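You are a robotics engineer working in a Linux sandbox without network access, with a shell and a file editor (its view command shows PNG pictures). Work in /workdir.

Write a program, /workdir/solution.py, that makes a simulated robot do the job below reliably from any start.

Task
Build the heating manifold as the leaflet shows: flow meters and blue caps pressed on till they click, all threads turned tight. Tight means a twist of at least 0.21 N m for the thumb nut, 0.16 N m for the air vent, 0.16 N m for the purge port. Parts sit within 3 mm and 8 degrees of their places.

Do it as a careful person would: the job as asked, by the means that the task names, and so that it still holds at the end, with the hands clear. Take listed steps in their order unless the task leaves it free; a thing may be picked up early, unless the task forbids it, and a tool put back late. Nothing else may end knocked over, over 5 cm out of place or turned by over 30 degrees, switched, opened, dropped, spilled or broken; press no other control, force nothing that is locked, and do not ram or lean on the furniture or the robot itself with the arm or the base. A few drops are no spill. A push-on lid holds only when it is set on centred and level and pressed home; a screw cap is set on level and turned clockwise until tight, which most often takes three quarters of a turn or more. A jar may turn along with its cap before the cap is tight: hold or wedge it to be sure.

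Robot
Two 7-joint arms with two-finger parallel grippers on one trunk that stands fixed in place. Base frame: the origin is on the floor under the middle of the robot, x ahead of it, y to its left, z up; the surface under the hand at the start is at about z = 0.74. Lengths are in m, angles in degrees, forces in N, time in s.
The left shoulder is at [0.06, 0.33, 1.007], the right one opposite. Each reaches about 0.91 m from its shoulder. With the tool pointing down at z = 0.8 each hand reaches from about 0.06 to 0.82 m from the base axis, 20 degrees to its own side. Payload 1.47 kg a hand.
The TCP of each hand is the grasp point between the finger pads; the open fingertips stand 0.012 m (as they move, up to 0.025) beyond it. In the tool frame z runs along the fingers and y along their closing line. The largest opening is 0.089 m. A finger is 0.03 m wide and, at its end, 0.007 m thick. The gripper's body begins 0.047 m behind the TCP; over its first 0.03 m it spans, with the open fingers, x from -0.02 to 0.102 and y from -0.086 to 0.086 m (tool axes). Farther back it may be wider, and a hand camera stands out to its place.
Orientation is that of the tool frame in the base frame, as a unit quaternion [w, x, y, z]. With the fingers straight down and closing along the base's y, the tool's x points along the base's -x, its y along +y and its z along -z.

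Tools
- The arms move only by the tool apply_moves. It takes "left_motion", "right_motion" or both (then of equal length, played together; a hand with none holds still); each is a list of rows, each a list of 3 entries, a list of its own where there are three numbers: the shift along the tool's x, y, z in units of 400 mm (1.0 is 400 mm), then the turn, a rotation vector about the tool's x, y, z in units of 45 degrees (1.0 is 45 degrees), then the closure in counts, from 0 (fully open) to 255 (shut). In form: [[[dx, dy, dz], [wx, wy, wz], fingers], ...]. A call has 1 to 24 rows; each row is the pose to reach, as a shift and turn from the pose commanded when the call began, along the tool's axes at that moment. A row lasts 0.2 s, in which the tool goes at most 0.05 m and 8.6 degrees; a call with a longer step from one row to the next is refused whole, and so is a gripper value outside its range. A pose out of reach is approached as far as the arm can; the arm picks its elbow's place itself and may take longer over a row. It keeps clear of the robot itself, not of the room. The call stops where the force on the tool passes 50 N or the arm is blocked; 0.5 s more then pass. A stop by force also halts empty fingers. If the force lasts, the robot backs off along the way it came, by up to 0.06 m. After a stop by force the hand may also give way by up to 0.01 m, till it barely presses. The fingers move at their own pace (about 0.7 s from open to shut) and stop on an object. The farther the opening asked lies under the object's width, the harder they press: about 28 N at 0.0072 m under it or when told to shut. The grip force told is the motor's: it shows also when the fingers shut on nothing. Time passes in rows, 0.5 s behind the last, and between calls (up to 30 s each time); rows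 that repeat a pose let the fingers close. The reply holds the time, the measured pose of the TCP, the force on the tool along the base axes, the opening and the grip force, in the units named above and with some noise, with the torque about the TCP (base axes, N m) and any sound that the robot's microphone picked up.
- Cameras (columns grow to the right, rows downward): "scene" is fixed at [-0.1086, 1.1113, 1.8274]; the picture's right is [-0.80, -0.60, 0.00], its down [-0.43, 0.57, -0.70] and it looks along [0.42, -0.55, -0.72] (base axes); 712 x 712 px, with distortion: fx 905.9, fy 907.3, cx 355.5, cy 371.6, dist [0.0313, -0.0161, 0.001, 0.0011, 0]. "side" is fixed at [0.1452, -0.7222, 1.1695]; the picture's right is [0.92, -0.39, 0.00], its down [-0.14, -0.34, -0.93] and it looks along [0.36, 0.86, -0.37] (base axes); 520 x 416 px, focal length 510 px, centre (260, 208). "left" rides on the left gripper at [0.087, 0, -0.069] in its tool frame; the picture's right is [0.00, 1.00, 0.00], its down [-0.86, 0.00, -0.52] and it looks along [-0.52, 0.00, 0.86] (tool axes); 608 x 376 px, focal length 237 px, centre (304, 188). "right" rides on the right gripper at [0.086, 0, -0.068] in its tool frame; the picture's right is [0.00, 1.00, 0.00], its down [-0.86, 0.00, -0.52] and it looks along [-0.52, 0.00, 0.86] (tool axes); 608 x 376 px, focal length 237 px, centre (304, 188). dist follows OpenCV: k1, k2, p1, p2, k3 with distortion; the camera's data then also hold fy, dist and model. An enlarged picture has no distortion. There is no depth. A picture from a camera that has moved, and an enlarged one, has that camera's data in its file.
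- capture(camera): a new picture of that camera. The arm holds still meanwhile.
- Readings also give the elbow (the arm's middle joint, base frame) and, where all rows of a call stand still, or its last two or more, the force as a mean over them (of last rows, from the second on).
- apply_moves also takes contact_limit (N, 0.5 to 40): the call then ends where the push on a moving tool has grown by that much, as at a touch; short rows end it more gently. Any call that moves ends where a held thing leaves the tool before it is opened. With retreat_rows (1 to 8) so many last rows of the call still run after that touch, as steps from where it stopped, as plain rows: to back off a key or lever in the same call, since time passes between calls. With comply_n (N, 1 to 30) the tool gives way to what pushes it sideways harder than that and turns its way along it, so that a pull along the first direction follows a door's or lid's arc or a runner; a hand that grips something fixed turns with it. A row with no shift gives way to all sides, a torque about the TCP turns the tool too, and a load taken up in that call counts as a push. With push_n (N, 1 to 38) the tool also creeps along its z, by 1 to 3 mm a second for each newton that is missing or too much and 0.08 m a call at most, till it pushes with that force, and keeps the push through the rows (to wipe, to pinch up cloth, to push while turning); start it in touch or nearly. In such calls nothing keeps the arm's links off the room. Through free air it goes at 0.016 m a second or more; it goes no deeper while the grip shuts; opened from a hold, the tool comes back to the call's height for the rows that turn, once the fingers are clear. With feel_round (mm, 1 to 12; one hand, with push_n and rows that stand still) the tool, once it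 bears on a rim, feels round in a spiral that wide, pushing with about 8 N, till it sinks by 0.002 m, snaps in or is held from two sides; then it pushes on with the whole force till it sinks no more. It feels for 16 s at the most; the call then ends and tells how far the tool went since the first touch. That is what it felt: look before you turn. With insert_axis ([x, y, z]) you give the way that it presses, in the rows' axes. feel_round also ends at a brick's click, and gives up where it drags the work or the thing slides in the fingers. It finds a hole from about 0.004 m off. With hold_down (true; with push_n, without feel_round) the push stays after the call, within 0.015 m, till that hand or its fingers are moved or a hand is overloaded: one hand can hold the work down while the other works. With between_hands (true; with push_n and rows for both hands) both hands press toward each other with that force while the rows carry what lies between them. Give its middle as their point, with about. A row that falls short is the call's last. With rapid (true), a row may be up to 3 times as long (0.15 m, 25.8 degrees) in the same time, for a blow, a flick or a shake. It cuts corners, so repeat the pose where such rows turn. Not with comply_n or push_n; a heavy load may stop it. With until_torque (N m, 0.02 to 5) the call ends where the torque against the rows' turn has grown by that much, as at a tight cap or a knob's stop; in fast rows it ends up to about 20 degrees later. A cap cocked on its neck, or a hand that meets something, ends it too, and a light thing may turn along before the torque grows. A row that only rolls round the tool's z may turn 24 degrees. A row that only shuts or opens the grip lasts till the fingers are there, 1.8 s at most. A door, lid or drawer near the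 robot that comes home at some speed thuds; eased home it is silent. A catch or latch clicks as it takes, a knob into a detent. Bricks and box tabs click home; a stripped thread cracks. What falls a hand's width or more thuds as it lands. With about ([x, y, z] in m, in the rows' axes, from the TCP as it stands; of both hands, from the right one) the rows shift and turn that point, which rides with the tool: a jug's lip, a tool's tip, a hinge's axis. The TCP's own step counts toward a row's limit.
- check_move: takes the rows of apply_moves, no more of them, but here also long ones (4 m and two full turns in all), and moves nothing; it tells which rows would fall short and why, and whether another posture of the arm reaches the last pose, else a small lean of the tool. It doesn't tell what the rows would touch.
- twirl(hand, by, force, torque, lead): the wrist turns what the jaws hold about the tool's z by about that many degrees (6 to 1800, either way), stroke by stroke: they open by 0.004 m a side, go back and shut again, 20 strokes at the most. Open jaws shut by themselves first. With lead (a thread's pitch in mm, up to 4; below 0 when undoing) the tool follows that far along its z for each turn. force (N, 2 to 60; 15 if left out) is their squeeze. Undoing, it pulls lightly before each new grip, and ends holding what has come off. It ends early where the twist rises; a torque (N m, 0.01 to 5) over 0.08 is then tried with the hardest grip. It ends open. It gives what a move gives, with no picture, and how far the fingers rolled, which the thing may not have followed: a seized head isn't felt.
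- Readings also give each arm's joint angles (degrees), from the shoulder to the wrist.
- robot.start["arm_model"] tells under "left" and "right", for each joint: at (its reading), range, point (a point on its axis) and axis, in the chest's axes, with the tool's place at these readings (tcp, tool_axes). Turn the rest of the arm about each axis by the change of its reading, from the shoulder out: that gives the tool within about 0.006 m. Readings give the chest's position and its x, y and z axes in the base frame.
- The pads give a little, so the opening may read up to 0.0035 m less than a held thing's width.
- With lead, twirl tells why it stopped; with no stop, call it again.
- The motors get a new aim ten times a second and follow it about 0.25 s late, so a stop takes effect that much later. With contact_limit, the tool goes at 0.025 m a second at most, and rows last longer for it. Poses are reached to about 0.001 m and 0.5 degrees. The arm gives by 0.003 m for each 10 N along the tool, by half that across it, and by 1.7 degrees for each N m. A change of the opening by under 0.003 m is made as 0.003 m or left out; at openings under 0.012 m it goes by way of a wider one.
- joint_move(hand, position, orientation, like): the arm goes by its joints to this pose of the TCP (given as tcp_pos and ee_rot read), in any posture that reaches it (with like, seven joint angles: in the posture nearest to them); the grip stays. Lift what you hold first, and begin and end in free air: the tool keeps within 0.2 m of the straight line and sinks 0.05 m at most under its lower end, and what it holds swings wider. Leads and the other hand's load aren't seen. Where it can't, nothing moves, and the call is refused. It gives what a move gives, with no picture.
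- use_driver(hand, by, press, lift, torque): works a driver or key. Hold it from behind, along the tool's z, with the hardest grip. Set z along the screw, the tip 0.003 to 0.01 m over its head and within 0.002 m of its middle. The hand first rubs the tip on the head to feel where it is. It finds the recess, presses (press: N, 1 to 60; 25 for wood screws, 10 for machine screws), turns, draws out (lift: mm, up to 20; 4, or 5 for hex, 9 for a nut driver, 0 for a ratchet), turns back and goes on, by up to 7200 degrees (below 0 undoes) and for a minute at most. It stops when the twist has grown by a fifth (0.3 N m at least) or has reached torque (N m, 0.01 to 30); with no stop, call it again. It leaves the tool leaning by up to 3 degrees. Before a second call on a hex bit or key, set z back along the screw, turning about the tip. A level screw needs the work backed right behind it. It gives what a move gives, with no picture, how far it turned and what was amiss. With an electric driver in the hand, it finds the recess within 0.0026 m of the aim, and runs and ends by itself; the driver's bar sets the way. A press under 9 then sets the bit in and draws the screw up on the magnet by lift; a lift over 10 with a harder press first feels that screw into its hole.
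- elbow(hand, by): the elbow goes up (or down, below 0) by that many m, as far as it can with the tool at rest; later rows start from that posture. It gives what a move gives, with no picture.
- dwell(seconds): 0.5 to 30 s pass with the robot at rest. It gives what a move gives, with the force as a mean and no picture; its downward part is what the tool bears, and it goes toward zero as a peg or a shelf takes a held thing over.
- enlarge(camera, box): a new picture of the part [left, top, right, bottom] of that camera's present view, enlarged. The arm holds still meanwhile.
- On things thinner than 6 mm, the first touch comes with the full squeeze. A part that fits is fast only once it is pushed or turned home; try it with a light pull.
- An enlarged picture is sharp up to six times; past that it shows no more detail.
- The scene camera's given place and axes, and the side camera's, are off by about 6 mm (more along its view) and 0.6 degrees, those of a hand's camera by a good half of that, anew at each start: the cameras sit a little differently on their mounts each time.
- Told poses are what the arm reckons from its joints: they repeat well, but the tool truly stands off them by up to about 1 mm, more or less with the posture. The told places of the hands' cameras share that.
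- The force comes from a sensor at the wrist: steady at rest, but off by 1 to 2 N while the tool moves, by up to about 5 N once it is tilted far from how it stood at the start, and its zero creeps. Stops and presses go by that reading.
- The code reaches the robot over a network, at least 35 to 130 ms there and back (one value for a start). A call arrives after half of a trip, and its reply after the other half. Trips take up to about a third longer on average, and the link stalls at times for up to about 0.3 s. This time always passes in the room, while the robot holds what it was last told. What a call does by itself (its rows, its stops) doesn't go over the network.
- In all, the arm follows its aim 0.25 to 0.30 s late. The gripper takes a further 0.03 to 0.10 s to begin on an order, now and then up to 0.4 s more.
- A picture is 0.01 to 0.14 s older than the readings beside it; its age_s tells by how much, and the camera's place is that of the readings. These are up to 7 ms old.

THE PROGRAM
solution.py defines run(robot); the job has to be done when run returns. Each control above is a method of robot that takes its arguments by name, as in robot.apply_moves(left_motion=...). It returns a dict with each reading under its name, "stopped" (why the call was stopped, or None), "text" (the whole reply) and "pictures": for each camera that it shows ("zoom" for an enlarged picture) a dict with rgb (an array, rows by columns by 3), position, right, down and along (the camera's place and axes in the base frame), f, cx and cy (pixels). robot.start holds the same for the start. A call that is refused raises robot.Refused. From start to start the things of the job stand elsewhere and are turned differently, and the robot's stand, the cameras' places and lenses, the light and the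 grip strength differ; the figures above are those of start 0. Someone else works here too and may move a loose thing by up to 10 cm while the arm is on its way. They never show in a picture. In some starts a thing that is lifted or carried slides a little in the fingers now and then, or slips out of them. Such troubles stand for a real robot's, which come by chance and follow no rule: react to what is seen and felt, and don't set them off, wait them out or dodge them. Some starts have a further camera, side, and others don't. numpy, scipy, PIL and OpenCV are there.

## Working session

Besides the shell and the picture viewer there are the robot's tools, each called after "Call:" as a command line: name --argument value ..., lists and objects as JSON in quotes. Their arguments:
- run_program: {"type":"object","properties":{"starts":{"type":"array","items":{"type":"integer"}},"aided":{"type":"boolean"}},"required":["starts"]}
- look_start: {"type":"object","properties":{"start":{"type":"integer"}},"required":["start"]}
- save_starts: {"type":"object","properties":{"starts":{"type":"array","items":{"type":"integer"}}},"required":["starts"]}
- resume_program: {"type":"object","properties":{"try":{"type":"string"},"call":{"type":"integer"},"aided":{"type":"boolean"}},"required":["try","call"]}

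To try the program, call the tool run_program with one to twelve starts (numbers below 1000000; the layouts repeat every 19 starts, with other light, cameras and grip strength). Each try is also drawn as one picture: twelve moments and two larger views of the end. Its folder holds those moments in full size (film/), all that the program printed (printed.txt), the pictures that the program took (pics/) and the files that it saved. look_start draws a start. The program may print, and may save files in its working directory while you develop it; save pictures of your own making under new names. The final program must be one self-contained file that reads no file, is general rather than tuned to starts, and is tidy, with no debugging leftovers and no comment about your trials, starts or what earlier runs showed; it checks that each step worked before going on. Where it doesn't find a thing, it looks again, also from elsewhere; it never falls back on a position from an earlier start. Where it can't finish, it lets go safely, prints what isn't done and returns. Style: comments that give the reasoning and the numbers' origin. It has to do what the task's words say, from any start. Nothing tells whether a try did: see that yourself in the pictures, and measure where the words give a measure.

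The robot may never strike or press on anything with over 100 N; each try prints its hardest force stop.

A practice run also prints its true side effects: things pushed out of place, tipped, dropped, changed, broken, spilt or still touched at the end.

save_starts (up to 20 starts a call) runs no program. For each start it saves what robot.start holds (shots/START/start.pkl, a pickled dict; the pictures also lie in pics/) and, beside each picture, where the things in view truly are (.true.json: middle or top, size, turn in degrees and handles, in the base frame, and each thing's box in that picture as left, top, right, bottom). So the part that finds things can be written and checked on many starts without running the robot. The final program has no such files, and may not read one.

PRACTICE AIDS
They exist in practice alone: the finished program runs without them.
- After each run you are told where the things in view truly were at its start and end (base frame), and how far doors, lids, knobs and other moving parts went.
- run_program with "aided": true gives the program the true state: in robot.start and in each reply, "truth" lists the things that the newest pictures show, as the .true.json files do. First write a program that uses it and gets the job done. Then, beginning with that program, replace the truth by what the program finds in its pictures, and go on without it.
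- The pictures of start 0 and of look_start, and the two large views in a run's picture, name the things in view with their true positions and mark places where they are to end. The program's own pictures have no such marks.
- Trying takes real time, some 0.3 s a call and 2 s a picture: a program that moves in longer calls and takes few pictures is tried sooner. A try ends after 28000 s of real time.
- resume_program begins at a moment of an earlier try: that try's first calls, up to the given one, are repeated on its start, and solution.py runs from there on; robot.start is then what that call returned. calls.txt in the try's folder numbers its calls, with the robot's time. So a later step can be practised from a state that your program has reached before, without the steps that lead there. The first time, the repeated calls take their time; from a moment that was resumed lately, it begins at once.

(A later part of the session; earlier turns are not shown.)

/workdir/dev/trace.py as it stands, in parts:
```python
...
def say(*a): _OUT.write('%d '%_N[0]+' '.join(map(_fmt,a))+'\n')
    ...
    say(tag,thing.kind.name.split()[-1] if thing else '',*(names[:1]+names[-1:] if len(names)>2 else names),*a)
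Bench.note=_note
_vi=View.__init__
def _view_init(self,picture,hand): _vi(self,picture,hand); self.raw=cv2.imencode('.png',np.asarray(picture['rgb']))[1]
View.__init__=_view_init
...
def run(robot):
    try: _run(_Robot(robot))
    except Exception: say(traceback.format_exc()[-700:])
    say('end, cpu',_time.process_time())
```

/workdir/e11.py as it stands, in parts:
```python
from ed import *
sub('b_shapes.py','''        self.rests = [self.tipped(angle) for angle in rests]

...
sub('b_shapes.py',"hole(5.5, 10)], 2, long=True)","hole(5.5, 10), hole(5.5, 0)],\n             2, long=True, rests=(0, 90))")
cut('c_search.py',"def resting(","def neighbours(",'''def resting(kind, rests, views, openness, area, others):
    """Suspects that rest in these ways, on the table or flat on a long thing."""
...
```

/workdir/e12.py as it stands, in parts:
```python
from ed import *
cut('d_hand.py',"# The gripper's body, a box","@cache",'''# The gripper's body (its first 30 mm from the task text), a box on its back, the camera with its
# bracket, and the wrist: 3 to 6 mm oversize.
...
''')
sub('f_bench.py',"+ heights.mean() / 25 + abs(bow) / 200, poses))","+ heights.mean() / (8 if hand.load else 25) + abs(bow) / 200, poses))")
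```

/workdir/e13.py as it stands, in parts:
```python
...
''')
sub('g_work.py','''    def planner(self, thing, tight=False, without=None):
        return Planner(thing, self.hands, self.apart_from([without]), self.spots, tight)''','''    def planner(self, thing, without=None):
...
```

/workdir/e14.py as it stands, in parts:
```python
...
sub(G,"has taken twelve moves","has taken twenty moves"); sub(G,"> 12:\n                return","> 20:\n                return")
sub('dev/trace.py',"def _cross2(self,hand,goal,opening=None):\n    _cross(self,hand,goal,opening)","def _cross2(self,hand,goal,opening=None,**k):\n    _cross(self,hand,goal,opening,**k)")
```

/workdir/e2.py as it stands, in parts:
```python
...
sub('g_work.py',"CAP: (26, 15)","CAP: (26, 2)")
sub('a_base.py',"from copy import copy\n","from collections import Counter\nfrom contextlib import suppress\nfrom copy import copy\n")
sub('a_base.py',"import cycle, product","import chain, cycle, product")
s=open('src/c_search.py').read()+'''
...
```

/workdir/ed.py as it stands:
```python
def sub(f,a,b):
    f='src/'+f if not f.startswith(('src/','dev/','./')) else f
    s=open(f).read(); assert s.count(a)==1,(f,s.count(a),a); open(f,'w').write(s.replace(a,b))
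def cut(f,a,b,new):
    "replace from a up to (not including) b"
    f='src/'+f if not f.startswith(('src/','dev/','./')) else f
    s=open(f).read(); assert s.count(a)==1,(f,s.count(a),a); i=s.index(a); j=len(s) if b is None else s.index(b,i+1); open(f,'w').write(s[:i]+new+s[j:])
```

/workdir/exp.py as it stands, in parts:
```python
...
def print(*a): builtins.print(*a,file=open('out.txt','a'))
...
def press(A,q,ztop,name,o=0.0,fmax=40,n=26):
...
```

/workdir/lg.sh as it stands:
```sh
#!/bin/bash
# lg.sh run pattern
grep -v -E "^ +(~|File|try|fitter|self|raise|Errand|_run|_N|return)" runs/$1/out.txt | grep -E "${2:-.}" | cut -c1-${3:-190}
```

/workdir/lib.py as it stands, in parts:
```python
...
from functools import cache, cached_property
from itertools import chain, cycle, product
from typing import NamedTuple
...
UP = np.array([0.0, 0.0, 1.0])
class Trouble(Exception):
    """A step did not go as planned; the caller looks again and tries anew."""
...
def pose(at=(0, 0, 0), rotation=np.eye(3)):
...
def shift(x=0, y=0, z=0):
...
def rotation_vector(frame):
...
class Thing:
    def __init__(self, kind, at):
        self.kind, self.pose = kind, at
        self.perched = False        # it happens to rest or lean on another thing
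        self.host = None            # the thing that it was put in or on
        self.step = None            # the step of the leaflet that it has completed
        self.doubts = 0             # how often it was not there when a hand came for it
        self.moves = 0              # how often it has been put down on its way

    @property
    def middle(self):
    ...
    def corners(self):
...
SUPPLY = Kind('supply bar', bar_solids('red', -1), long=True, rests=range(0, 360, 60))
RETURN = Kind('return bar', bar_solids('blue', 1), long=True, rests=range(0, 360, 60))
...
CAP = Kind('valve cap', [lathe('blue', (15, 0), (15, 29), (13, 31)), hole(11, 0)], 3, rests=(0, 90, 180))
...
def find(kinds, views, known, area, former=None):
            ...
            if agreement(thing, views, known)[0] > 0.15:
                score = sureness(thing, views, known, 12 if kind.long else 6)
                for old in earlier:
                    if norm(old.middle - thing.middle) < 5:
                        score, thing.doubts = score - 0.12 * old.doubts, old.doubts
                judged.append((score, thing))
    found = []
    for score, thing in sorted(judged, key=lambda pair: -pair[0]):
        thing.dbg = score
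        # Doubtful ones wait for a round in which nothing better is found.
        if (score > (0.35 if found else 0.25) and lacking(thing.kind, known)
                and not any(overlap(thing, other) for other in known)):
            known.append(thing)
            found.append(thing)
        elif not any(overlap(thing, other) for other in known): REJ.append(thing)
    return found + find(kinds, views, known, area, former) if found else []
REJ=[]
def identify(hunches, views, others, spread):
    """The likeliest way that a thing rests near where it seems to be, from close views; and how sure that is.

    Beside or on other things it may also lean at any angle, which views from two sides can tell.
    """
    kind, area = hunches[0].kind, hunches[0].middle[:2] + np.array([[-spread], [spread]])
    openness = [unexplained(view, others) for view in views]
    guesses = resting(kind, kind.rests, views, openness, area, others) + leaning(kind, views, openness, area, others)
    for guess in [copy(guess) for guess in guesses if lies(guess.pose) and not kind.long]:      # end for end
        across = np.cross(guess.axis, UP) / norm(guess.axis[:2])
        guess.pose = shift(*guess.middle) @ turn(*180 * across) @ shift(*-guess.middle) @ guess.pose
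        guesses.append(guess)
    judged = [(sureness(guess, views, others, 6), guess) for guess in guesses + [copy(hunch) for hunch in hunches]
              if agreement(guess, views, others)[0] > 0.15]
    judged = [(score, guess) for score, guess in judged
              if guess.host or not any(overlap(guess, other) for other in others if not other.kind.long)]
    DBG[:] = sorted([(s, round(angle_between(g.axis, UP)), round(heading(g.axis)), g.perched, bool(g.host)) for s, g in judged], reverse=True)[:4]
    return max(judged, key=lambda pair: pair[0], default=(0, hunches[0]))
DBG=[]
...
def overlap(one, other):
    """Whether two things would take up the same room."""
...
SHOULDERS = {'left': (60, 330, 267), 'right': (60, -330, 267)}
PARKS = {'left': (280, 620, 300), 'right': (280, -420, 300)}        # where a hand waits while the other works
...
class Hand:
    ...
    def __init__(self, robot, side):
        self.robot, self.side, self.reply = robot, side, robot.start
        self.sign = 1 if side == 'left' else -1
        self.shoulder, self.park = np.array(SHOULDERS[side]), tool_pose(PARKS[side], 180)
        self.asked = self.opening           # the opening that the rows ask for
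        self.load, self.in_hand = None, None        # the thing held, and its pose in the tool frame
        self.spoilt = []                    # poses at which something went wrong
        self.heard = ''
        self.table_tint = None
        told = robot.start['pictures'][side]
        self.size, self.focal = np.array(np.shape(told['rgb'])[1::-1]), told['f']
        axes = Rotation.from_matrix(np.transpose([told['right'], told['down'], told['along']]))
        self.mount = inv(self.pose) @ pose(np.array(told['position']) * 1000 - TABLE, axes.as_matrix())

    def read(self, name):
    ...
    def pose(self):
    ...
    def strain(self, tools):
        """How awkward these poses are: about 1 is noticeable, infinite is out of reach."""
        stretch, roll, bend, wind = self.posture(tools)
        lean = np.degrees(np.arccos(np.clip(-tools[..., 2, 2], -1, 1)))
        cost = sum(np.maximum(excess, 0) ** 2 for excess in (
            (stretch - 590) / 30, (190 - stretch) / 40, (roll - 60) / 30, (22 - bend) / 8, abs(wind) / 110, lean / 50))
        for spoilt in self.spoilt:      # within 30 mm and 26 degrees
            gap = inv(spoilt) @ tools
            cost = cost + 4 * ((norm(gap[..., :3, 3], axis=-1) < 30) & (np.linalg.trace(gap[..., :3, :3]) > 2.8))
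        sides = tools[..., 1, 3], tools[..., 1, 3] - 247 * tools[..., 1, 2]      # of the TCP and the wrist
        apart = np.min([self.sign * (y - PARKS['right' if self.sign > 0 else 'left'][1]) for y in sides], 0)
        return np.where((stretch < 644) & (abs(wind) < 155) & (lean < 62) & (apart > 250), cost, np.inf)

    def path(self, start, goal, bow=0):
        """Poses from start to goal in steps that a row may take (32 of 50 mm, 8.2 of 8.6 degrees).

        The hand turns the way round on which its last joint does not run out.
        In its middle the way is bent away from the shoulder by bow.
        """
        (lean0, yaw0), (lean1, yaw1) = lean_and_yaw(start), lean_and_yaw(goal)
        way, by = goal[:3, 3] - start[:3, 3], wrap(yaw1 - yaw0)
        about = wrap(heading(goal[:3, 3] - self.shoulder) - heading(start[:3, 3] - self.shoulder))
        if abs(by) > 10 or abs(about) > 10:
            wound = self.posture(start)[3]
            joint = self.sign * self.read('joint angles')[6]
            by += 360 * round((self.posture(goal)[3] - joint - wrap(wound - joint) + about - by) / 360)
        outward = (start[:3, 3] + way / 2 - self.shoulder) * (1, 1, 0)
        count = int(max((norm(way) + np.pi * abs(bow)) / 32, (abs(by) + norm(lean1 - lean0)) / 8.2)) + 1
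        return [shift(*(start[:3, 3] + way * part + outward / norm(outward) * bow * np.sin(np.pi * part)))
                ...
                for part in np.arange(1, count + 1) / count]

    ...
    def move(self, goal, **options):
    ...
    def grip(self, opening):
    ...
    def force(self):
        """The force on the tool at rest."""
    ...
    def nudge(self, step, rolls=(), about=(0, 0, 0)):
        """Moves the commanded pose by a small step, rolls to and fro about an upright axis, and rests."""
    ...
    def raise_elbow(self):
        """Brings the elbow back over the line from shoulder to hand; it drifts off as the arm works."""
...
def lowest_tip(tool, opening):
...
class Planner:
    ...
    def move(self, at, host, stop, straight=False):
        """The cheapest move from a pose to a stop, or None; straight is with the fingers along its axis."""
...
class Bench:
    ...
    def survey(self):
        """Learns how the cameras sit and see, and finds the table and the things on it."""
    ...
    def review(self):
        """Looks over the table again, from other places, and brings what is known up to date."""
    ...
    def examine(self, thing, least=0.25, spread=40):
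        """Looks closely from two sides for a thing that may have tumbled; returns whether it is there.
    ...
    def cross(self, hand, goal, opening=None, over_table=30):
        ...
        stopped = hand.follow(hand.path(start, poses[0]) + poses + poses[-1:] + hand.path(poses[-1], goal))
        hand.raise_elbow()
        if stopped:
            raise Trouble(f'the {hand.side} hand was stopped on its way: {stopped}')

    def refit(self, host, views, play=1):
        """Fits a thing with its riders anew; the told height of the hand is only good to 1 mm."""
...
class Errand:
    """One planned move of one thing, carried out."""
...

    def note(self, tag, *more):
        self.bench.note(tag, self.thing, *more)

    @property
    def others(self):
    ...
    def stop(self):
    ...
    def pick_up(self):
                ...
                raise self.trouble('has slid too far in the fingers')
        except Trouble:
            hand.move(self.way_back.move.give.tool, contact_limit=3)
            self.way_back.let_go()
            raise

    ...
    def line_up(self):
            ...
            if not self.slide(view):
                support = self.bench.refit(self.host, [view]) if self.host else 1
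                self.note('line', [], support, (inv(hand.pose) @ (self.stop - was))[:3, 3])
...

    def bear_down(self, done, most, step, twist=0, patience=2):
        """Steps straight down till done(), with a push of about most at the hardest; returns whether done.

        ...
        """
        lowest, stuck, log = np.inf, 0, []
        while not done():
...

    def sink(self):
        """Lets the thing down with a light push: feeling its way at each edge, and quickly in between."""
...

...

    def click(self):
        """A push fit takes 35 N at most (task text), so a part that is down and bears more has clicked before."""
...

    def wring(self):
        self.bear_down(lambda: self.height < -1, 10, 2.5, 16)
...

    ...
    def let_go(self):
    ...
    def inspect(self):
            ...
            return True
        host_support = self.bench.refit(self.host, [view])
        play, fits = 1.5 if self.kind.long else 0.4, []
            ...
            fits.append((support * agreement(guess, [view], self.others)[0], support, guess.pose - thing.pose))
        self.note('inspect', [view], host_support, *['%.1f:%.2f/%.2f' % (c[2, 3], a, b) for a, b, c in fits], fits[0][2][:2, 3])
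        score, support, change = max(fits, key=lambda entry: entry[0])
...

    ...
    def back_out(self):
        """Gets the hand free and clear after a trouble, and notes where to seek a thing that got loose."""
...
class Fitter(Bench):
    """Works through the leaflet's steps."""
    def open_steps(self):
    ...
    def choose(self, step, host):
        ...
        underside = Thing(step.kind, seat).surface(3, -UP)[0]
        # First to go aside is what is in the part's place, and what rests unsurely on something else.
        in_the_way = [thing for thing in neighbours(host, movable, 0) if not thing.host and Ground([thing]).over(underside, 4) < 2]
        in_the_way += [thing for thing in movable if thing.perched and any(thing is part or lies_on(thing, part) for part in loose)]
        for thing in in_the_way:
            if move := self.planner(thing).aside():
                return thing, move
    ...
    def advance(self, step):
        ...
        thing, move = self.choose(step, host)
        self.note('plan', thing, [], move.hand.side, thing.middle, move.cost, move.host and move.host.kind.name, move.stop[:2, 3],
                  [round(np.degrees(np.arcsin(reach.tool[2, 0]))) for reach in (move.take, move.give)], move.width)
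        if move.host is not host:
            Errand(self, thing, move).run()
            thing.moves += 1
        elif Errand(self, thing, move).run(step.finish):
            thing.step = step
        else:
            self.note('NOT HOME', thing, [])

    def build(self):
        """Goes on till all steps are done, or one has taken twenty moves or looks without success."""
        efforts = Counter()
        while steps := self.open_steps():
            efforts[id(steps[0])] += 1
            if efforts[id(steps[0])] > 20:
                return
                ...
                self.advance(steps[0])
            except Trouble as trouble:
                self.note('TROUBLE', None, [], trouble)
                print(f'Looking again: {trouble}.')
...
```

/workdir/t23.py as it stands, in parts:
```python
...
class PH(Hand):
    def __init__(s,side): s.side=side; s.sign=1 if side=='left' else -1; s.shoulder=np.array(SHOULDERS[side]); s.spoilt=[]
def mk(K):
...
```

```bash
cd /workdir && grep -l "NOT HOME" runs/*/out.txt; for f in $(grep -l "NOT HOME" runs/*/out.txt); do echo == $f; grep -B12 -m2 "NOT HOME" $f | cut -c1-200; done | head -90
```

```text
runs/026_start7/out.txt
runs/034_start2003/out.txt
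== runs/026_start7/out.txt
202 TROUBLE  the thumb nut slipped out of the left hand
227 review  n035 n042
227 group plate 0.59 [0.  1.2 0.2]
227 found  24 (thumb nut [616.1 310.2   7. ] 0.53)
227 plan nut left [616.1 310.2   7. ] 4.75 back plate [405.4 110.7] [0, 0] 29.40
232 look nut n043 0.59 (0.76 1.00) [ 2.3 -2.2 -0. ]
239 hold nut n044 0.77 0.82 1.96 [ 1.4 -0.1  1.2] [0.  0.3 0. ] TRUE [-2.9 -0.5  0.5] tilt 179/0
239 line nut 0.81 [ 0.6 -0.2 -0.2]
246 bear nut 17.4/0.0 16.3/0.6 14.0/0.3 13.4/1.0 11.9/0.5 | 9.97 [  2.4  -0.7 -10. ] [-0.3  0.1 -0. ] 
248 down nut 6.37 [-0.   0.   0.1] 30.00
249 twirl nut 7.37 180.00 the grip shut on nothing
252 inspect nut n045 0.82 -1.1:0.48/0.71 2.4:0.48/0.73 6.8:0.36/0.71 8.7:0.36/0.70 [0.5 0.2] TRUE [-1.  -0.7  0.2] tilt 180/0
252 NOT HOME nut
252 plan nut right [406.  111.3  65.2] 4.01 back plate [406.  111.3] [0, 0] 29.40
258 look nut n046 0.52 (0.67 0.93) [ 2.1  3.6 -0. ] TRUE [-4.2 -0.2  0.2] tilt 180/0
262 twirl nut -0.90 900.00 None
264 twirl nut 1.90 1800.00 None
266 twirl nut -0.50 2700.00 None
268 twirl nut -0.10 3600.00 None
270 twirl nut 0.30 4500.00 None
274 inspect nut n047 0.78 -0.1:0.41/0.68 1.7:0.41/0.71 5.7:0.28/0.64 7.5:0.26/0.62 [-0.1 -0. ] TRUE [-0.2  0.2  0.2] tilt 180/0
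274 NOT HOME nut
== runs/034_start2003/out.txt
1200 bear cap 2.1/1.4 2.0/4.7 2.0/10.9 2.0/15.1 | 0.62 [-0.2 -0.1 -0.6] [ -3.4   4.1 -19.4] snap
1203 inspect cap n217 0.84 0.3:0.60/0.86 1.6:0.59/0.86 4.7:0.51/0.78 7.6:0.42/0.69 [-0.4  0.4]
1203 plan cap right [ 389.7 -287.7   15.5] 5.37 return bar [434.9 251.9] [0, 0] 30.00
1209 look cap n218 0.73 (0.87 1.00) [-0.4 -0.  -0. ]
1214 hold cap n219 0.82 -0.17 -1.00 -0.2:0.67 -0.1:0.67 -0.1:0.67 -0.2:0.67
1218 hold cap n220 0.86 -0.32 -1.00 -0.3:0.71 -0.4:0.70 -0.4:0.70 3.0:0.41
1218 line cap 0.79 [-0.3  0.3 -0.2]
1227 bear cap 30.2/0.0 28.0/0.0 27.1/0.1 25.4/-0.2 24.1/-0.3 22.2/-0.2 21.0/-0.2 | 19.14 [  0.   -0.5 -19.1] [ 0.1 -0.3  0.1] 
1233 bear cap 7.5/0.1 7.5/2.0 7.4/5.0 4.6/-0.1 | 2.74 [-0.4 -0.7 -2.7] [0.  0.4 0.3] 
1235 down cap 1.64 [ 0.3 -0.3 -0.2] 29.60
1245 bear cap 1.7/-0.2 1.5/2.5 1.4/6.2 1.4/9.0 1.4/12.0 1.3/14.3 1.3/17.2 1.2/19.8 0.4/22.2 -0.5/22.5 | -4.05 [ 0.9 -0.2  4.1] [  0.1  -0.  -21.9] 
1248 inspect cap n221 0.80 0.7:0.65/0.87 1.8:0.64/0.87 3.0:0.61/0.85 9.2:0.32/0.61 [-0.4 -0.1]
1248 NOT HOME cap
```

```bash
cd /workdir && cp -r src src_bak_ctx8 && cat > e16.py <<'EOF'
from ed import *
import re,glob
# --- 1 cross-body reach
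sub('d_hand.py',"""        lean = np.degrees(np.arccos(np.clip(-tools[..., 2, 2], -1, 1)))
        cost = sum(np.maximum(excess, 0) ** 2 for excess in (
            (stretch - 590) / 30, (190 - stretch) / 40, (roll - 60) / 30, (22 - bend) / 8, abs(wind) / 110, lean / 50))
""","""        lean = np.degrees(np.arccos(np.clip(-tools[..., 2, 2], -1, 1)))
        # The TCP and the wrist must keep away from the other arm, which stands between its shoulder and its park.
        ends = np.array([tools[..., :2, 3], tools[..., :2, 3] - 247 * tools[..., :2, 2]])
        from_shoulder = norm(ends - SHOULDERS[self.other][:2], axis=-1).min(0)
        from_park = (self.sign * (ends[..., 1] - PARKS[self.other][1])).min(0)
        cost = sum(np.maximum(excess, 0) ** 2 for excess in (
            (stretch - 590) / 30, (190 - stretch) / 40, (roll - 60) / 30, (22 - bend) / 8, abs(wind) / 110, lean / 50,
            (330 - from_shoulder) / 40))
""")
cut('d_hand.py',"        sides = tools[..., 1, 3]","    def path(","""        possible = (stretch < 644) & (abs(wind) < 155) & (lean < 62) & (from_shoulder > 220) & (from_park > 250)
        return np.where(possible, cost, np.inf)

""")
sub('d_hand.py',"""        self.sign = 1 if side == 'left' else -1
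""","""        self.sign, self.other = (1, 'right') if side == 'left' else (-1, 'left')
""")
sub('f_bench.py',"""        hand.raise_elbow()
        if stopped:
            raise Trouble(f'the {hand.side} hand was stopped on its way: {stopped}')
""","""        hand.raise_elbow()
        if stopped or norm(hand.at - goal[:3, 3]) > 20 or norm(rotation_vector(inv(goal) @ hand.pose)) > 10:
            hand.spoilt.append(goal)
            raise Trouble(f'the {hand.side} hand did not get where it was sent ({stopped or "out of reach"})')
""")
# --- 2 press on top
cut('g_work.py',"        lowest, stuck, log = np.inf, 0, []","    def sink(","""        lowest, stuck = np.inf, 0
        log = []  #DEV
        for _ in range(40):
            if done():
                break
            push = self.hand.force() - self.free_force
            log.append('%.1f/%.1f' % (self.height, push[2]))  #DEV
            sideways = np.clip(0.3 * push * (1, 1, 0), -1, 1)
            if push[2] < most - step:
                stopped = self.hand.nudge(sideways - step * UP)
            else:
                stuck, lowest = (0, self.height) if self.height < lowest - 0.4 else (stuck + 1, lowest)
                stopped = stuck >= patience or self.hand.nudge(
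                    sideways, twist * np.array([0.5, 1, 1, 0.5, 0, -0.5, -1, -1, -0.5]), self.thing.middle)
            if stopped or self.height < -3:     # then the fingers are sliding down the part
                break
        self.note('bear', [], *log, '|', self.height, self.hand.pose[:3, :3].T @ (self.thing.pose - self.stop)[:3, 3], self.hand.pose[:3, :3].T @ (self.hand.force() - self.free_force), self.hand.heard)
        return done()

""")
cut('g_work.py',"    def click(self):","    def wring(",'''    def press(self):
        """A push fit takes 35 N at most (task text), so a part that is down and bears more has clicked before."""
        clicked = self.bear_down(lambda: 'snap' in self.hand.heard or 'click' in self.hand.heard, 40, 2.5, patience=1)
        return clicked or abs(self.height) < 1.5 and (self.hand.force() - self.free_force)[2] > 36

    def click(self):
        """Presses the part on as it is held; if the grip is too weak for that, with the fingertips on its top."""
        if self.press():
            return True
        hand, thing = self.hand, self.thing
        self.let_go()
        hand.grip(5)
        gap = lowest_tip(hand.pose, 5) - thing.corners[:, 2].max()
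        hand.load, hand.in_hand = thing, inv(hand.pose) @ shift(z=gap) @ thing.pose
        hand.move(shift(z=self.rest + 2 - gap) @ hand.pose, contact_limit=5)
        clicked = self.press()
        hand.move(shift(z=8) @ hand.pose)
        return clicked

''')
# --- 3 a part that will not go home is taken off again
sub('b_shapes.py',"""        self.moves = 0              # how often it has been put down on its way
""","""        self.moves = 0              # how often it has been put down on its way
        self.setbacks = 0           # how often it has been at its seat without going home
""")
sub('g_work.py',"""        # First to go aside is what is in the part's place, and what rests unsurely on something else.
""","""        # First to go aside is what is in the part's place, what rests unsurely on something else,
        # and what twice would not go home: it may be the wrong way up.
""")
sub('g_work.py',"""        for thing in in_the_way:
""","""        in_the_way += [thing for thing in loose if thing.host is host and thing.setbacks % 3 == 2]
        for thing in in_the_way:
""")
cut('g_work.py',"        if move.host is not host:","    def build(","""        if move.host is not host:
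            came_off = thing.host is host
            thing.setbacks += came_off
            Errand(self, thing, move).run()
            thing.moves += 1
            if came_off:
                self.examine(thing)
        elif Errand(self, thing, move).run(step.finish):
            thing.step = step
        else:
            thing.setbacks += 1
            self.note('NOT HOME', thing, [])

""")
# --- 5 safe ending
sub('g_work.py',"""        except Trouble:
            self.back_out()
            raise
""","""        except Exception:
            self.back_out()
            raise
""")
cut('g_work.py',"            except Trouble as trouble:\n                self.note('TROUBLE'",None,"""            except Exception as trouble:
                self.note('TROUBLE', None, [], trouble if isinstance(trouble, Trouble) else traceback.format_exc()[-700:])
                print(f'Looking again: {trouble}.')
                with suppress(Trouble):
                    self.review()


def run(robot):
    fitter = Fitter(robot)
    try:
        fitter.survey()
        fitter.build()
    except Exception as trouble:        # an errand that fails has put its part down by now
        say(traceback.format_exc()[-700:])  #DEV
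        print(f'Stopped: {trouble}.')
    for hand in fitter.hands:
        with suppress(Trouble):
            fitter.cross(hand, hand.park)
    left = fitter.open_steps()
    print('Not fitted: ' + ', '.join(step.kind.name for step in left) if left else 'The manifold is built.')
""")
# --- mark the development lines
sub('g_work.py',"""    def note(self, tag, *more):
        self.bench.note(tag, self.thing, *more)

""","")
sub('g_work.py',"""        self.note('plan', thing, [], move.hand.side, thing.middle, move.cost, move.host and move.host.kind.name, move.stop[:2, 3],
                  [round""","""        self.note('plan', thing, [], move.hand.side, thing.middle, move.cost, move.host and move.host.kind.name, move.stop[:2, 3], [round""")
sub('g_work.py',"        host_support = self.bench.refit(self.host, [view])","        self.bench.refit(self.host, [view])")
sub('g_work.py',"[view], host_support, *","[view], *")
sub('c_search.py',"thing.dbg = score\n","thing.dbg = score  #DEV\n")
sub('c_search.py',"        elif not any(overlap(thing, other) for other in known): REJ.append(thing)\n","")
sub('c_search.py',"REJ=[]\n","")
sub('c_search.py',"DBG=[]\n","DBG=[]  #DEV\n")
sub('c_search.py',"reverse=True)[:4]\n","reverse=True)[:4]  #DEV\n")
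sub('a_base.py',"import chain, cycle","import cycle")
sub('dev/trace.py',"Bench.note=_note\n","Bench.note=_note\nErrand.note=lambda s,tag,*m: s.bench.note(tag,s.thing,*m)\n")
EOF
python3 e16.py && cat > build.py <<'EOF'
import sys,glob
s=''.join(open(f).read() for f in sorted(glob.glob('src/*.py')))
open('lib.py','w').write(s)
dev=[f for f in sys.argv[1:] if f!='lib']
if not dev: s=''.join(l for l in s.splitlines(True) if not l.rstrip().endswith('#DEV') and not l.lstrip().startswith('self.note('))
for f in dev: s+=open('dev/%s.py'%f).read()
if 'lib' not in sys.argv: open('solution.py','w').write(s)
EOF
python3 build.py && python3 -c "import solution" && grep -n -E "note|dbg|DBG|REJ|log\b" solution.py; sed -i "s/s.sign=1 if side=='left' else -1;/s.sign,s.other=(1,'right') if side=='left' else (-1,'left');/" t23.py t46.py; grep -n "class PH" -A2 t*.py | head; time python3 t23.py 1 9
```

```text
291:# spread of log(red / green), log(blue / green) and log brightness.  Metal has shade and glare.
312:    logs = np.log(np.asarray(colours, np.float32) + 10)     # the 10 calms the grain of dark pixels
383:            logs[index] = np.maximum(logs[index], -6.5 * np.log1p(squares / 10) - np.log(spread).sum())
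1818:        """Gets the hand free and clear after a trouble, and notes where to seek a thing that got loose."""
t23.py:5:class PH(Hand):
t23.py-6-    def __init__(s,side): s.side=side; s.sign,s.other=(1,'right') if side=='left' else (-1,'left'); s.shoulder=np.array(SHOULDERS[side]); s.spoilt=[]
t23.py-7-def mk(K):
1 26 22s strap lP(0/0 w20 5+1) | meter lB(45/-49 w15 5+1) lP(0/0 w15 0+0) | meter lB(45/-49 w15 5+1) lP(0/0 w15 0+0) | port rT(0/0 w30 0+0) rB(45/-45 w30 2+1) lP(0/0 w26 0+0)
9 33 102s meter lT(0/0 w23 2+0) rB(45/-49 w15 2+1) lP(0/0 w15 0+0) | vent lT(20/20 w30 0+1) rB(45/-45 w30 2+1) lP(0/0 w30 0+0)
real	1m42.175s
user	2m6.655s
sys	0m1.011s
```

```bash
cd /workdir && cat > e17.py <<'EOF'
from ed import *
sub('g_work.py',"if thing.host is host and thing.setbacks % 3 == 2]","if thing.setbacks > 1]")
sub('g_work.py',"""            came_off = thing.host is host
            thing.setbacks += came_off
            Errand(self, thing, move).run()
            thing.moves += 1
            if came_off:
""","""            suspect, thing.setbacks = thing.setbacks, 0
            Errand(self, thing, move).run()
            thing.moves += 1
            if suspect:
""")
EOF
python3 e17.py && cat > dev/weak.py <<'EOF'


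# ---- development: the first press of each part gives up early, and a nut twice fails
_press=Errand.press
def _press2(self):
    self._n=getattr(self,'_n',0)+1
    if self._n==1 and (self.kind is CAP or not _DONE['m']):
        _DONE['m']+=1; self.bear_down(lambda:False,7,2.5,patience=1); return False
    return _press(self)
Errand.press=_press2
_P={k:0 for k in _P}; _P[SUPPLY]=_P[RETURN]=.9
EOF
python3 build.py trace drop weak; (nice python3 t23.py > t23.out 2>&1 &)
```

```text
(no output)
```

Call:
run_program --starts '[2003,2011]' --aided true

```text
start 2003: the program ran to its end; ended at 1438 s after 753 calls; force stops 0; side effects: none; picture: runs/035_start2003/film.png
truly, at the start (base frame, m): back plate middle [0.392, 0.222, 0.777], turned -90.0 degrees; supply bar middle [0.509, 0.505, 0.764], turned 179.0 degrees; return bar middle [0.377, -0.017, 0.764], turned 1.0 degrees; clamp strap middle [0.251, 0.356, 0.745], turned -18.0 degrees; clamp strap middle [0.277, 0.155, 0.745], turned -4.0 degrees; lock ring middle [0.552, 0.601, 0.746], turned 68.0 degrees; valve insert middle [0.273, 0.056, 0.754], turned 102.0 degrees; lock ring middle [0.255, 0.637, 0.746], turned -16.0 degrees; valve insert middle [0.606, 0.024, 0.754], turned -113.0 degrees; lock ring middle [0.319, 0.643, 0.746], turned 179.0 degrees; valve insert middle [0.462, -0.198, 0.754], turned 118.0 degrees; thumb nut middle [0.624, 0.248, 0.747], turned 179.0 degrees; thumb nut middle [0.592, 0.185, 0.747], turned -153.0 degrees; flow meter middle [0.324, 0.427, 0.749], turned 118.0 degrees; valve cap middle [0.669, -0.083, 0.756], turned 58.0 degrees; flow meter middle [0.529, 0.279, 0.749], turned -148.0 degrees
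truly, at the end (base frame, m): back plate middle [0.392, 0.222, 0.777], turned -90.0 degrees; supply bar middle [0.329, 0.386, 0.769], turned -159.0 degrees; return bar middle [0.377, -0.017, 0.764], turned 1.0 degrees; clamp strap middle [0.253, 0.355, 0.745], turned -18.0 degrees; clamp strap middle [0.277, 0.155, 0.745], turned -4.0 degrees; lock ring middle [0.552, 0.601, 0.746], turned 68.0 degrees; valve insert middle [0.273, 0.056, 0.754], turned 102.0 degrees; lock ring middle [0.255, 0.637, 0.746], turned -16.0 degrees; valve insert middle [0.606, 0.024, 0.754], turned -113.0 degrees; lock ring middle [0.319, 0.643, 0.746], turned 179.0 degrees; valve insert middle [0.462, -0.198, 0.754], turned 118.0 degrees; thumb nut middle [0.624, 0.248, 0.747], turned 179.0 degrees; thumb nut middle [0.592, 0.185, 0.747], turned -153.0 degrees; flow meter middle [0.316, 0.427, 0.75], turned 100.0 degrees; valve cap middle [0.669, -0.083, 0.756], turned 58.0 degrees; flow meter middle [0.529, 0.279, 0.749], turned -148.0 degrees
Looking again: the supply bar slipped out of the left hand.
Looking again: no supply bar is in sight.
Looking again: no supply bar is in sight.
Looking again: there is no way to get at the supply bar.
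Looking again: there is no way to get at the supply bar.
Looking again: there is no way to get at the supply bar.
Looking again: there is no way to get at the supply bar.
Looking again: there is no way to get at the supply bar.
Looking again: there is no way to get at the supply bar.
Looking again: there is no way to get at the supply bar.
Looking again: there is no way to get at the supply bar.
Looking again: there is no way to get at the supply bar.
Looking again: there is no way to get at the supply bar.
Looking again: there is no way to get at the supply bar.
Looking again: there is no way to get at the supply bar.
Looking again: there is no way to get at the supply bar.
Looking again: there is no way to get at the supply bar.
Looking again: there is no way to get at the supply bar.
Not fitted: supply bar, return bar, clamp strap, clamp strap, thumb nut, thumb nut, flow meter, flow meter, flow meter, lock ring, lock ring, lock ring, valve insert, valve insert, valve insert, valve cap, valve cap, valve cap, purge port, air vent

start 2011: the program ran to its end; ended at 1448 s after 705 calls; force stops 0; side effects: none; picture: runs/035_start2011/film.png
truly, at the start (base frame, m): back plate middle [0.512, 0.197, 0.777], turned -89.0 degrees; supply bar middle [0.536, 0.445, 0.764], turned 2.0 degrees; return bar middle [0.47, -0.047, 0.764], turned 2.0 degrees; clamp strap middle [0.367, 0.226, 0.745], turned -34.0 degrees; clamp strap middle [0.372, 0.095, 0.745], turned -16.0 degrees; lock ring middle [0.512, 0.704, 0.746], turned 147.0 degrees; valve insert middle [0.556, -0.221, 0.754], turned -174.0 degrees; lock ring middle [0.395, 0.676, 0.746], turned -98.0 degrees; valve insert middle [0.636, 0.094, 0.754], turned 46.0 degrees; lock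 ring middle [0.33, 0.458, 0.746], turned -87.0 degrees; valve insert middle [0.426, -0.312, 0.754], turned -106.0 degrees; thumb nut middle [0.656, 0.554, 0.747], turned -174.0 degrees; thumb nut middle [0.636, 0.234, 0.747], turned 49.0 degrees; flow meter middle [0.445, 0.626, 0.749], turned -105.0 degrees; valve cap middle [0.453, -0.231, 0.756], turned -66.0 degrees; flow meter middle [0.37, 0.613, 0.749], turned 140.0 degrees
truly, at the end (base frame, m): back plate middle [0.512, 0.197, 0.777], turned -89.0 degrees; supply bar middle [0.462, 0.205, 0.778], turned -89.0 degrees; return bar middle [0.562, -0.088, 0.766], turned -21.0 degrees; clamp strap middle [0.365, 0.225, 0.745], turned -34.0 degrees; clamp strap middle [0.372, 0.095, 0.745], turned -16.0 degrees; lock ring middle [0.512, 0.704, 0.746], turned 147.0 degrees; valve insert middle [0.556, -0.221, 0.754], turned -174.0 degrees; lock ring middle [0.395, 0.676, 0.746], turned -98.0 degrees; valve insert middle [0.636, 0.094, 0.754], turned 46.0 degrees; lock ring middle [0.33, 0.458, 0.746], turned -87.0 degrees; valve insert middle [0.426, -0.312, 0.754], turned -106.0 degrees; thumb nut middle [0.656, 0.554, 0.747], turned -174.0 degrees; thumb nut middle [0.636, 0.234, 0.747], turned 49.0 degrees; flow meter middle [0.445, 0.626, 0.749], turned -105.0 degrees; valve cap middle [0.453, -0.231, 0.756], turned -66.0 degrees; flow meter middle [0.37, 0.613, 0.749], turned 140.0 degrees
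Looking again: the supply bar slipped out of the left hand.
Looking again: the return bar slipped out of the left hand.
Looking again: there is no way to get at the return bar.
Looking again: there is no way to get at the return bar.
Looking again: there is no way to get at the return bar.
Looking again: there is no way to get at the return bar.
Looking again: there is no way to get at the return bar.
Looking again: there is no way to get at the return bar.
Looking again: there is no way to get at the return bar.
Looking again: there is no way to get at the return bar.
Looking again: there is no way to get at the return bar.
Looking again: there is no way to get at the return bar.
Looking again: there is no way to get at the return bar.
Looking again: there is no way to get at the return bar.
Looking again: there is no way to get at the return bar.
Looking again: there is no way to get at the return bar.
Looking again: there is no way to get at the return bar.
Looking again: there is no way to get at the return bar.
Looking again: there is no way to get at the return bar.
Looking again: there is no way to get at the return bar.
Looking again: there is no way to get at the return bar.
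Not fitted: return bar, clamp strap, clamp strap, thumb nut, thumb nut, flow meter, flow meter, flow meter, lock ring, lock ring, lock ring, valve insert, valve insert, valve insert, valve cap, valve cap, valve cap, purge port, air vent
```

```bash
cd /workdir && for r in runs/02[1-8]_*; do grep -h "slipped\|slid too" $r/out.txt 2>/dev/null | sed "s|^|$(basename $r) |" | cut -c1-90; done; ./lg.sh 035_start2003 . 200 | sed -n 1,32p;  ./lg.sh 035_start2011 . 200 | sed -n 1,40p | grep -A14 "DROP return"; cat t23.out
```

```text
026_start28 274 TROUBLE  the flow meter slipped out of the left hand
026_start28 407 TROUBLE  the flow meter slipped out of the left hand
026_start31 140 TROUBLE  the thumb nut slipped out of the left hand
026_start31 484 TROUBLE  the lock ring slipped out of the left hand
026_start37 565 TROUBLE  the lock ring slipped out of the left hand
026_start7 202 TROUBLE  the thumb nut slipped out of the left hand
027_start28 385 TROUBLE  the flow meter slipped out of the left hand
027_start7 612 TROUBLE  the valve insert slipped out of the left hand
027_start7 822 TROUBLE  the purge port slipped out of the right hand
47 survey  n001 n010
47 found  23 0.40
75 review  n011 n018
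75 gone 
103 review  n019 n026
103 gone 
103 found insert [606.8  24.9  14. ] 0.00 0.63
110 examine insert n027 n028 [606.2  23.8  14. ] (0.69 0 129 False False) (0.69 0 49 False False) (0.64 0 128 True False) (0.64 0 -156 True False) TRUE [-0.1 -0.3  0. ] tilt 0/0
110 plan bar left [499.9 498.8  24. ] 5.02 back plate [350.4 224.2] [0, 0] 32.40
116 look bar n029 0.45 (0.64 0.48) [0.1 0.4 0. ] TRUE [-1.1  1.6 -0. ] tilt 0/0
121 hold bar n030 0.79 -0.15 -1.00 -0.1:0.60 -0.2:0.60 -0.3:0.59 -0.1:0.58 TRUE [-1.  1.  0.] tilt 0/0
121 DROP supply bar 11 28 [314.  383.6  69.1]
125 TROUBLE  the supply bar slipped out of the left hand
152 review  n031 n038
152 gone  (clamp strap [252.  355.7   5.1]) (flow meter [324.6 427.1   9.6])
152 found meter [322.1 429.6   9.6] 94.00 0.38
162 examine meter n039 n040 [322.1 429.6   9.6] (0.15 94 118 False False) TRUE [ 0.1 -0.4 -0.4] tilt 94/94
168 examine strap n041 n042 [252.  355.7   5.1] (0.17 0 76 False False) (0.07 15 157 True False) (0.05 27 -71 True False) (0.04 11 -93 True False) TRUE [-1.  -0.3  0. ] tilt 0/0
174 examine meter n043 n044 [324.6 427.1   9.6] (0.14 158 166 True False) (0.13 94 118 False False) (0.11 169 97 True False) (0.10 173 -112 True False) TRUE [-0.8 -3.8 -0.4] tilt 94/94
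180 examine bar n045 n046 [291.4 360.1  24.4] (0.22 91 -69 True False) (0.10 75 112 True False) (0.09 72 112 True False) (0.08 166 -129 True False)
180 TROUBLE  no supply bar is in sight
207 review  n047 n054
207 gone 
207 found meter [321.8 430.1   9.6] 94.00 0.27
216 examine meter n055 n056 [321.8 430.1   9.6] (0.13 94 121 False False) TRUE [ 0.2  0.2 -0.4] tilt 94/94
222 examine meter n057 n058 [322.1 429.6   9.6] (0.13 158 -163 True False) (0.12 159 176 True False) (0.11 94 122 False False) (0.11 168 83 True False) TRUE [ 0.1 -0.4 -0.4] tilt 94/94
228 examine strap n059 n060 [252.  355.7   5.1] (0.17 0 86 False False) (0.07 29 -81 True False) (0.07 10 157 True False) (0.05 19 -103 True False) TRUE [-1.  -0.3  0. ] tilt 0/0
234 examine meter n061 n062 [324.6 427.1   9.6] (0.13 94 118 False False) (0.12 158 179 True False) (0.10 173 -15 True False) (0.08 101 62 True False) TRUE [-0.8 -3.8 -0.4] tilt 94/94
240 examine bar n063 n064 [291.4 360.1  24.4] (0.23 91 -68 True False) (0.09 76 112 True False) (0.08 70 112 True False) (0.08 48 120 True False)
240 TROUBLE  no supply bar is in sight
268 review  n065 n072
268 gone 
143 DROP return bar 9 27 [602.3 -34.3  95.9]
147 TROUBLE  the return bar slipped out of the left hand
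172 review  n032 n039
172 group plate 0.51 [-0.6  0.1 -0. ]
172 gone 
179 examine bar n040 n041 [571.7 -90.5  18.6] (0.32 107 -111 True False) (0.31 106 -111 True False) (0.31 107 -111 True False) (0.15 104 -117 True False) TRUE [ 0.9 -0.6 -0.3] tilt 106/107
179 restored bar [571.7 -90.5  18.6] 0
179 TROUBLE  there is no way to get at the return bar
206 review  n042 n049
206 group plate 0.51 [-1.2 -0.1 -1.5]
1 26 23s strap lP(0/0 w20 5+1) | meter lB(45/-49 w15 5+1) lP(0/0 w15 0+0) | meter lB(45/-49 w15 5+1) lP(0/0 w15 0+0) | port rT(0/0 w30 0+0) rB(45/-45 w30 2+1) lP(0/0 w26 0+0)
0 31 79s meter lB(45/-49 w15 7+1) lP(0/0 w15 0+0) | meter lT(20/15 w15 7+1) rB(45/-49 w15 2+1) lP(0/0 w15 0+0) | vent lT(0/0 w30 0+0) rB(45/-45 w30 2+1) rP(0/0 w30 0+0)
2 26 73s meter lB(-35/59 w15 7+3) lP(0/0 w15 0+0) | meter lT(-20/-20 w23 6+0) rB(45/-49 w15 2+1) rP(0/0 w15 0+0)
4 28 102s meter lB(-35/59 w15 8+3) lP(0/0 w15 0+0) | vent lT(-35/-30 w30 3+1) rB(45/-45 w30 3+1) rP(0/0 w30 0+0)
3 28 124s meter lT(0/0 w15 0+1) lB(45/-49 w15 3+1) lP(0/0 w15 0+0) | meter lT(0/0 w23 0+1) rB(45/-49 w15 2+1) rP(0/0 w15 0+0) | ring lP(0/0 w25 5+0) | port rT(0/0 w30 0+1) rB(45/-45 w30 2+1) rP(0/0 w26 0+0) | vent lB(45/-45 w30 5+1) lP(0/0 w30 0+0)
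5 28 31s vent lT(0/0 w30 1+0) rB(45/-45 w30 2+1) rP(0/0 w30 0+0)
6 30 116s meter lT(0/0 w15 0+0) rB(45/-49 w15 2+1) lP(0/0 w15 0+0) | meter lT(0/0 w15 2+0) rB(45/-49 w15 2+1) rP(0/0 w15 0+0) | meter lT(0/0 w58 3+0) lT(0/0 w15 0+0) lB(45/-49 w15 2+1) rP(0/0 w15 0+0)
7 26 96s strap lP(0/0 w20 4+0) | meter lT(0/0 w15 0+1) rB(45/-49 w15 2+1) rP(0/0 w15 0+0)
9 33 182s meter lT(0/0 w23 2+0) rB(45/-49 w15 2+1) lP(0/0 w15 0+0) | vent lT(20/20 w30 0+1) rB(45/-45 w30 2+1) lP(0/0 w30 0+0)
8 29 240s meter lB(45/-49 w15 6+1) lP(0/0 w15 0+0) | meter lT(0/0 w15 1+1) rB(45/-49 w15 2+1) lP(0/0 w15 0+0) | meter lT(0/0 w15 1+0) rB(45/-49 w15 2+1) lP(0/0 w15 0+0)
11 29 40s 
10 30 122s meter lB(45/-49 w15 4+1) lP(0/0 w15 0+0) | meter lT(0/0 w15 0+0) rB(45/-49 w15 2+1) rP(0/0 w15 0+0) | meter lT(0/0 w58 4+0) lT(0/0 w15 0+0) rB(45/-49 w15 2+1) rP(0/0 w15 0+0)
13 30 101s meter lB(45/-49 w15 6+1) lP(0/0 w15 0+0) | vent lT(0/0 w30 0+0) lB(45/-45 w30 2+1) lP(0/0 w30 0+0)
12 33 133s meter lT(0/0 w15 0+1) rB(45/-49 w15 2+1) lP(0/0 w15 0+0) | meter lT(0/0 w54 3+0) lT(0/0 w15 0+0) rB(45/-49 w15 2+1) lP(0/0 w15 0+0) | vent lT(20/20 w30 0+1) rB(45/-45 w30 2+1) lP(0/0 w30 0+0)
15 30 154s meter lB(45/-49 w15 5+1) lP(0/0 w15 0+0) | meter lT(0/0 w15 0+0) lB(45/-49 w15 2+1) lP(0/0 w15 0+0) | meter lB(-35/59 w15 7+3) lP(0/0 w15 0+0) | vent lT(0/0 w30 0+0) rB(45/-45 w30 2+1) lP(0/0 w30 0+0)
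16 29 55s meter lB(45/-49 w15 5+1) lP(0/0 w15 0+0) | port rT(0/0 w30 0+1) rB(45/-45 w30 2+1) lP(0/0 w26 0+0)
14 32 218s meter lT(0/0 w15 0+0) rB(45/-49 w15 2+1) lP(0/0 w15 0+0) | meter lT(0/0 w15 0+0) lB(45/-49 w15 2+1) lP(0/0 w15 0+0) | meter lB(45/-49 w15 9+1) lP(0/0 w15 0+0) | port rT(35/30 w30 2+2) rB(45/-45 w30 2+1) lP(0/0 w26 0+0) | vent lT(0/0 w30 1+1) lB(45/-45 w30 3+1) lP(0/0 w30 0+0)
17 27 94s meter lT(20/20 w15 1+1) rB(45/-49 w15 2+1) rP(0/0 w15 0+0) | vent lT(0/0 w30 0+1) rB(45/-45 w30 2+1) lP(0/0 w30 0+0)
18 33 113s meter lT(20/20 w23 4+1) lB(45/-49 w15 2+1) lP(0/0 w15 0+0) | vent lT(20/20 w30 1+1) rB(45/-45 w30 2+1) lP(0/0 w30 0+0)
```

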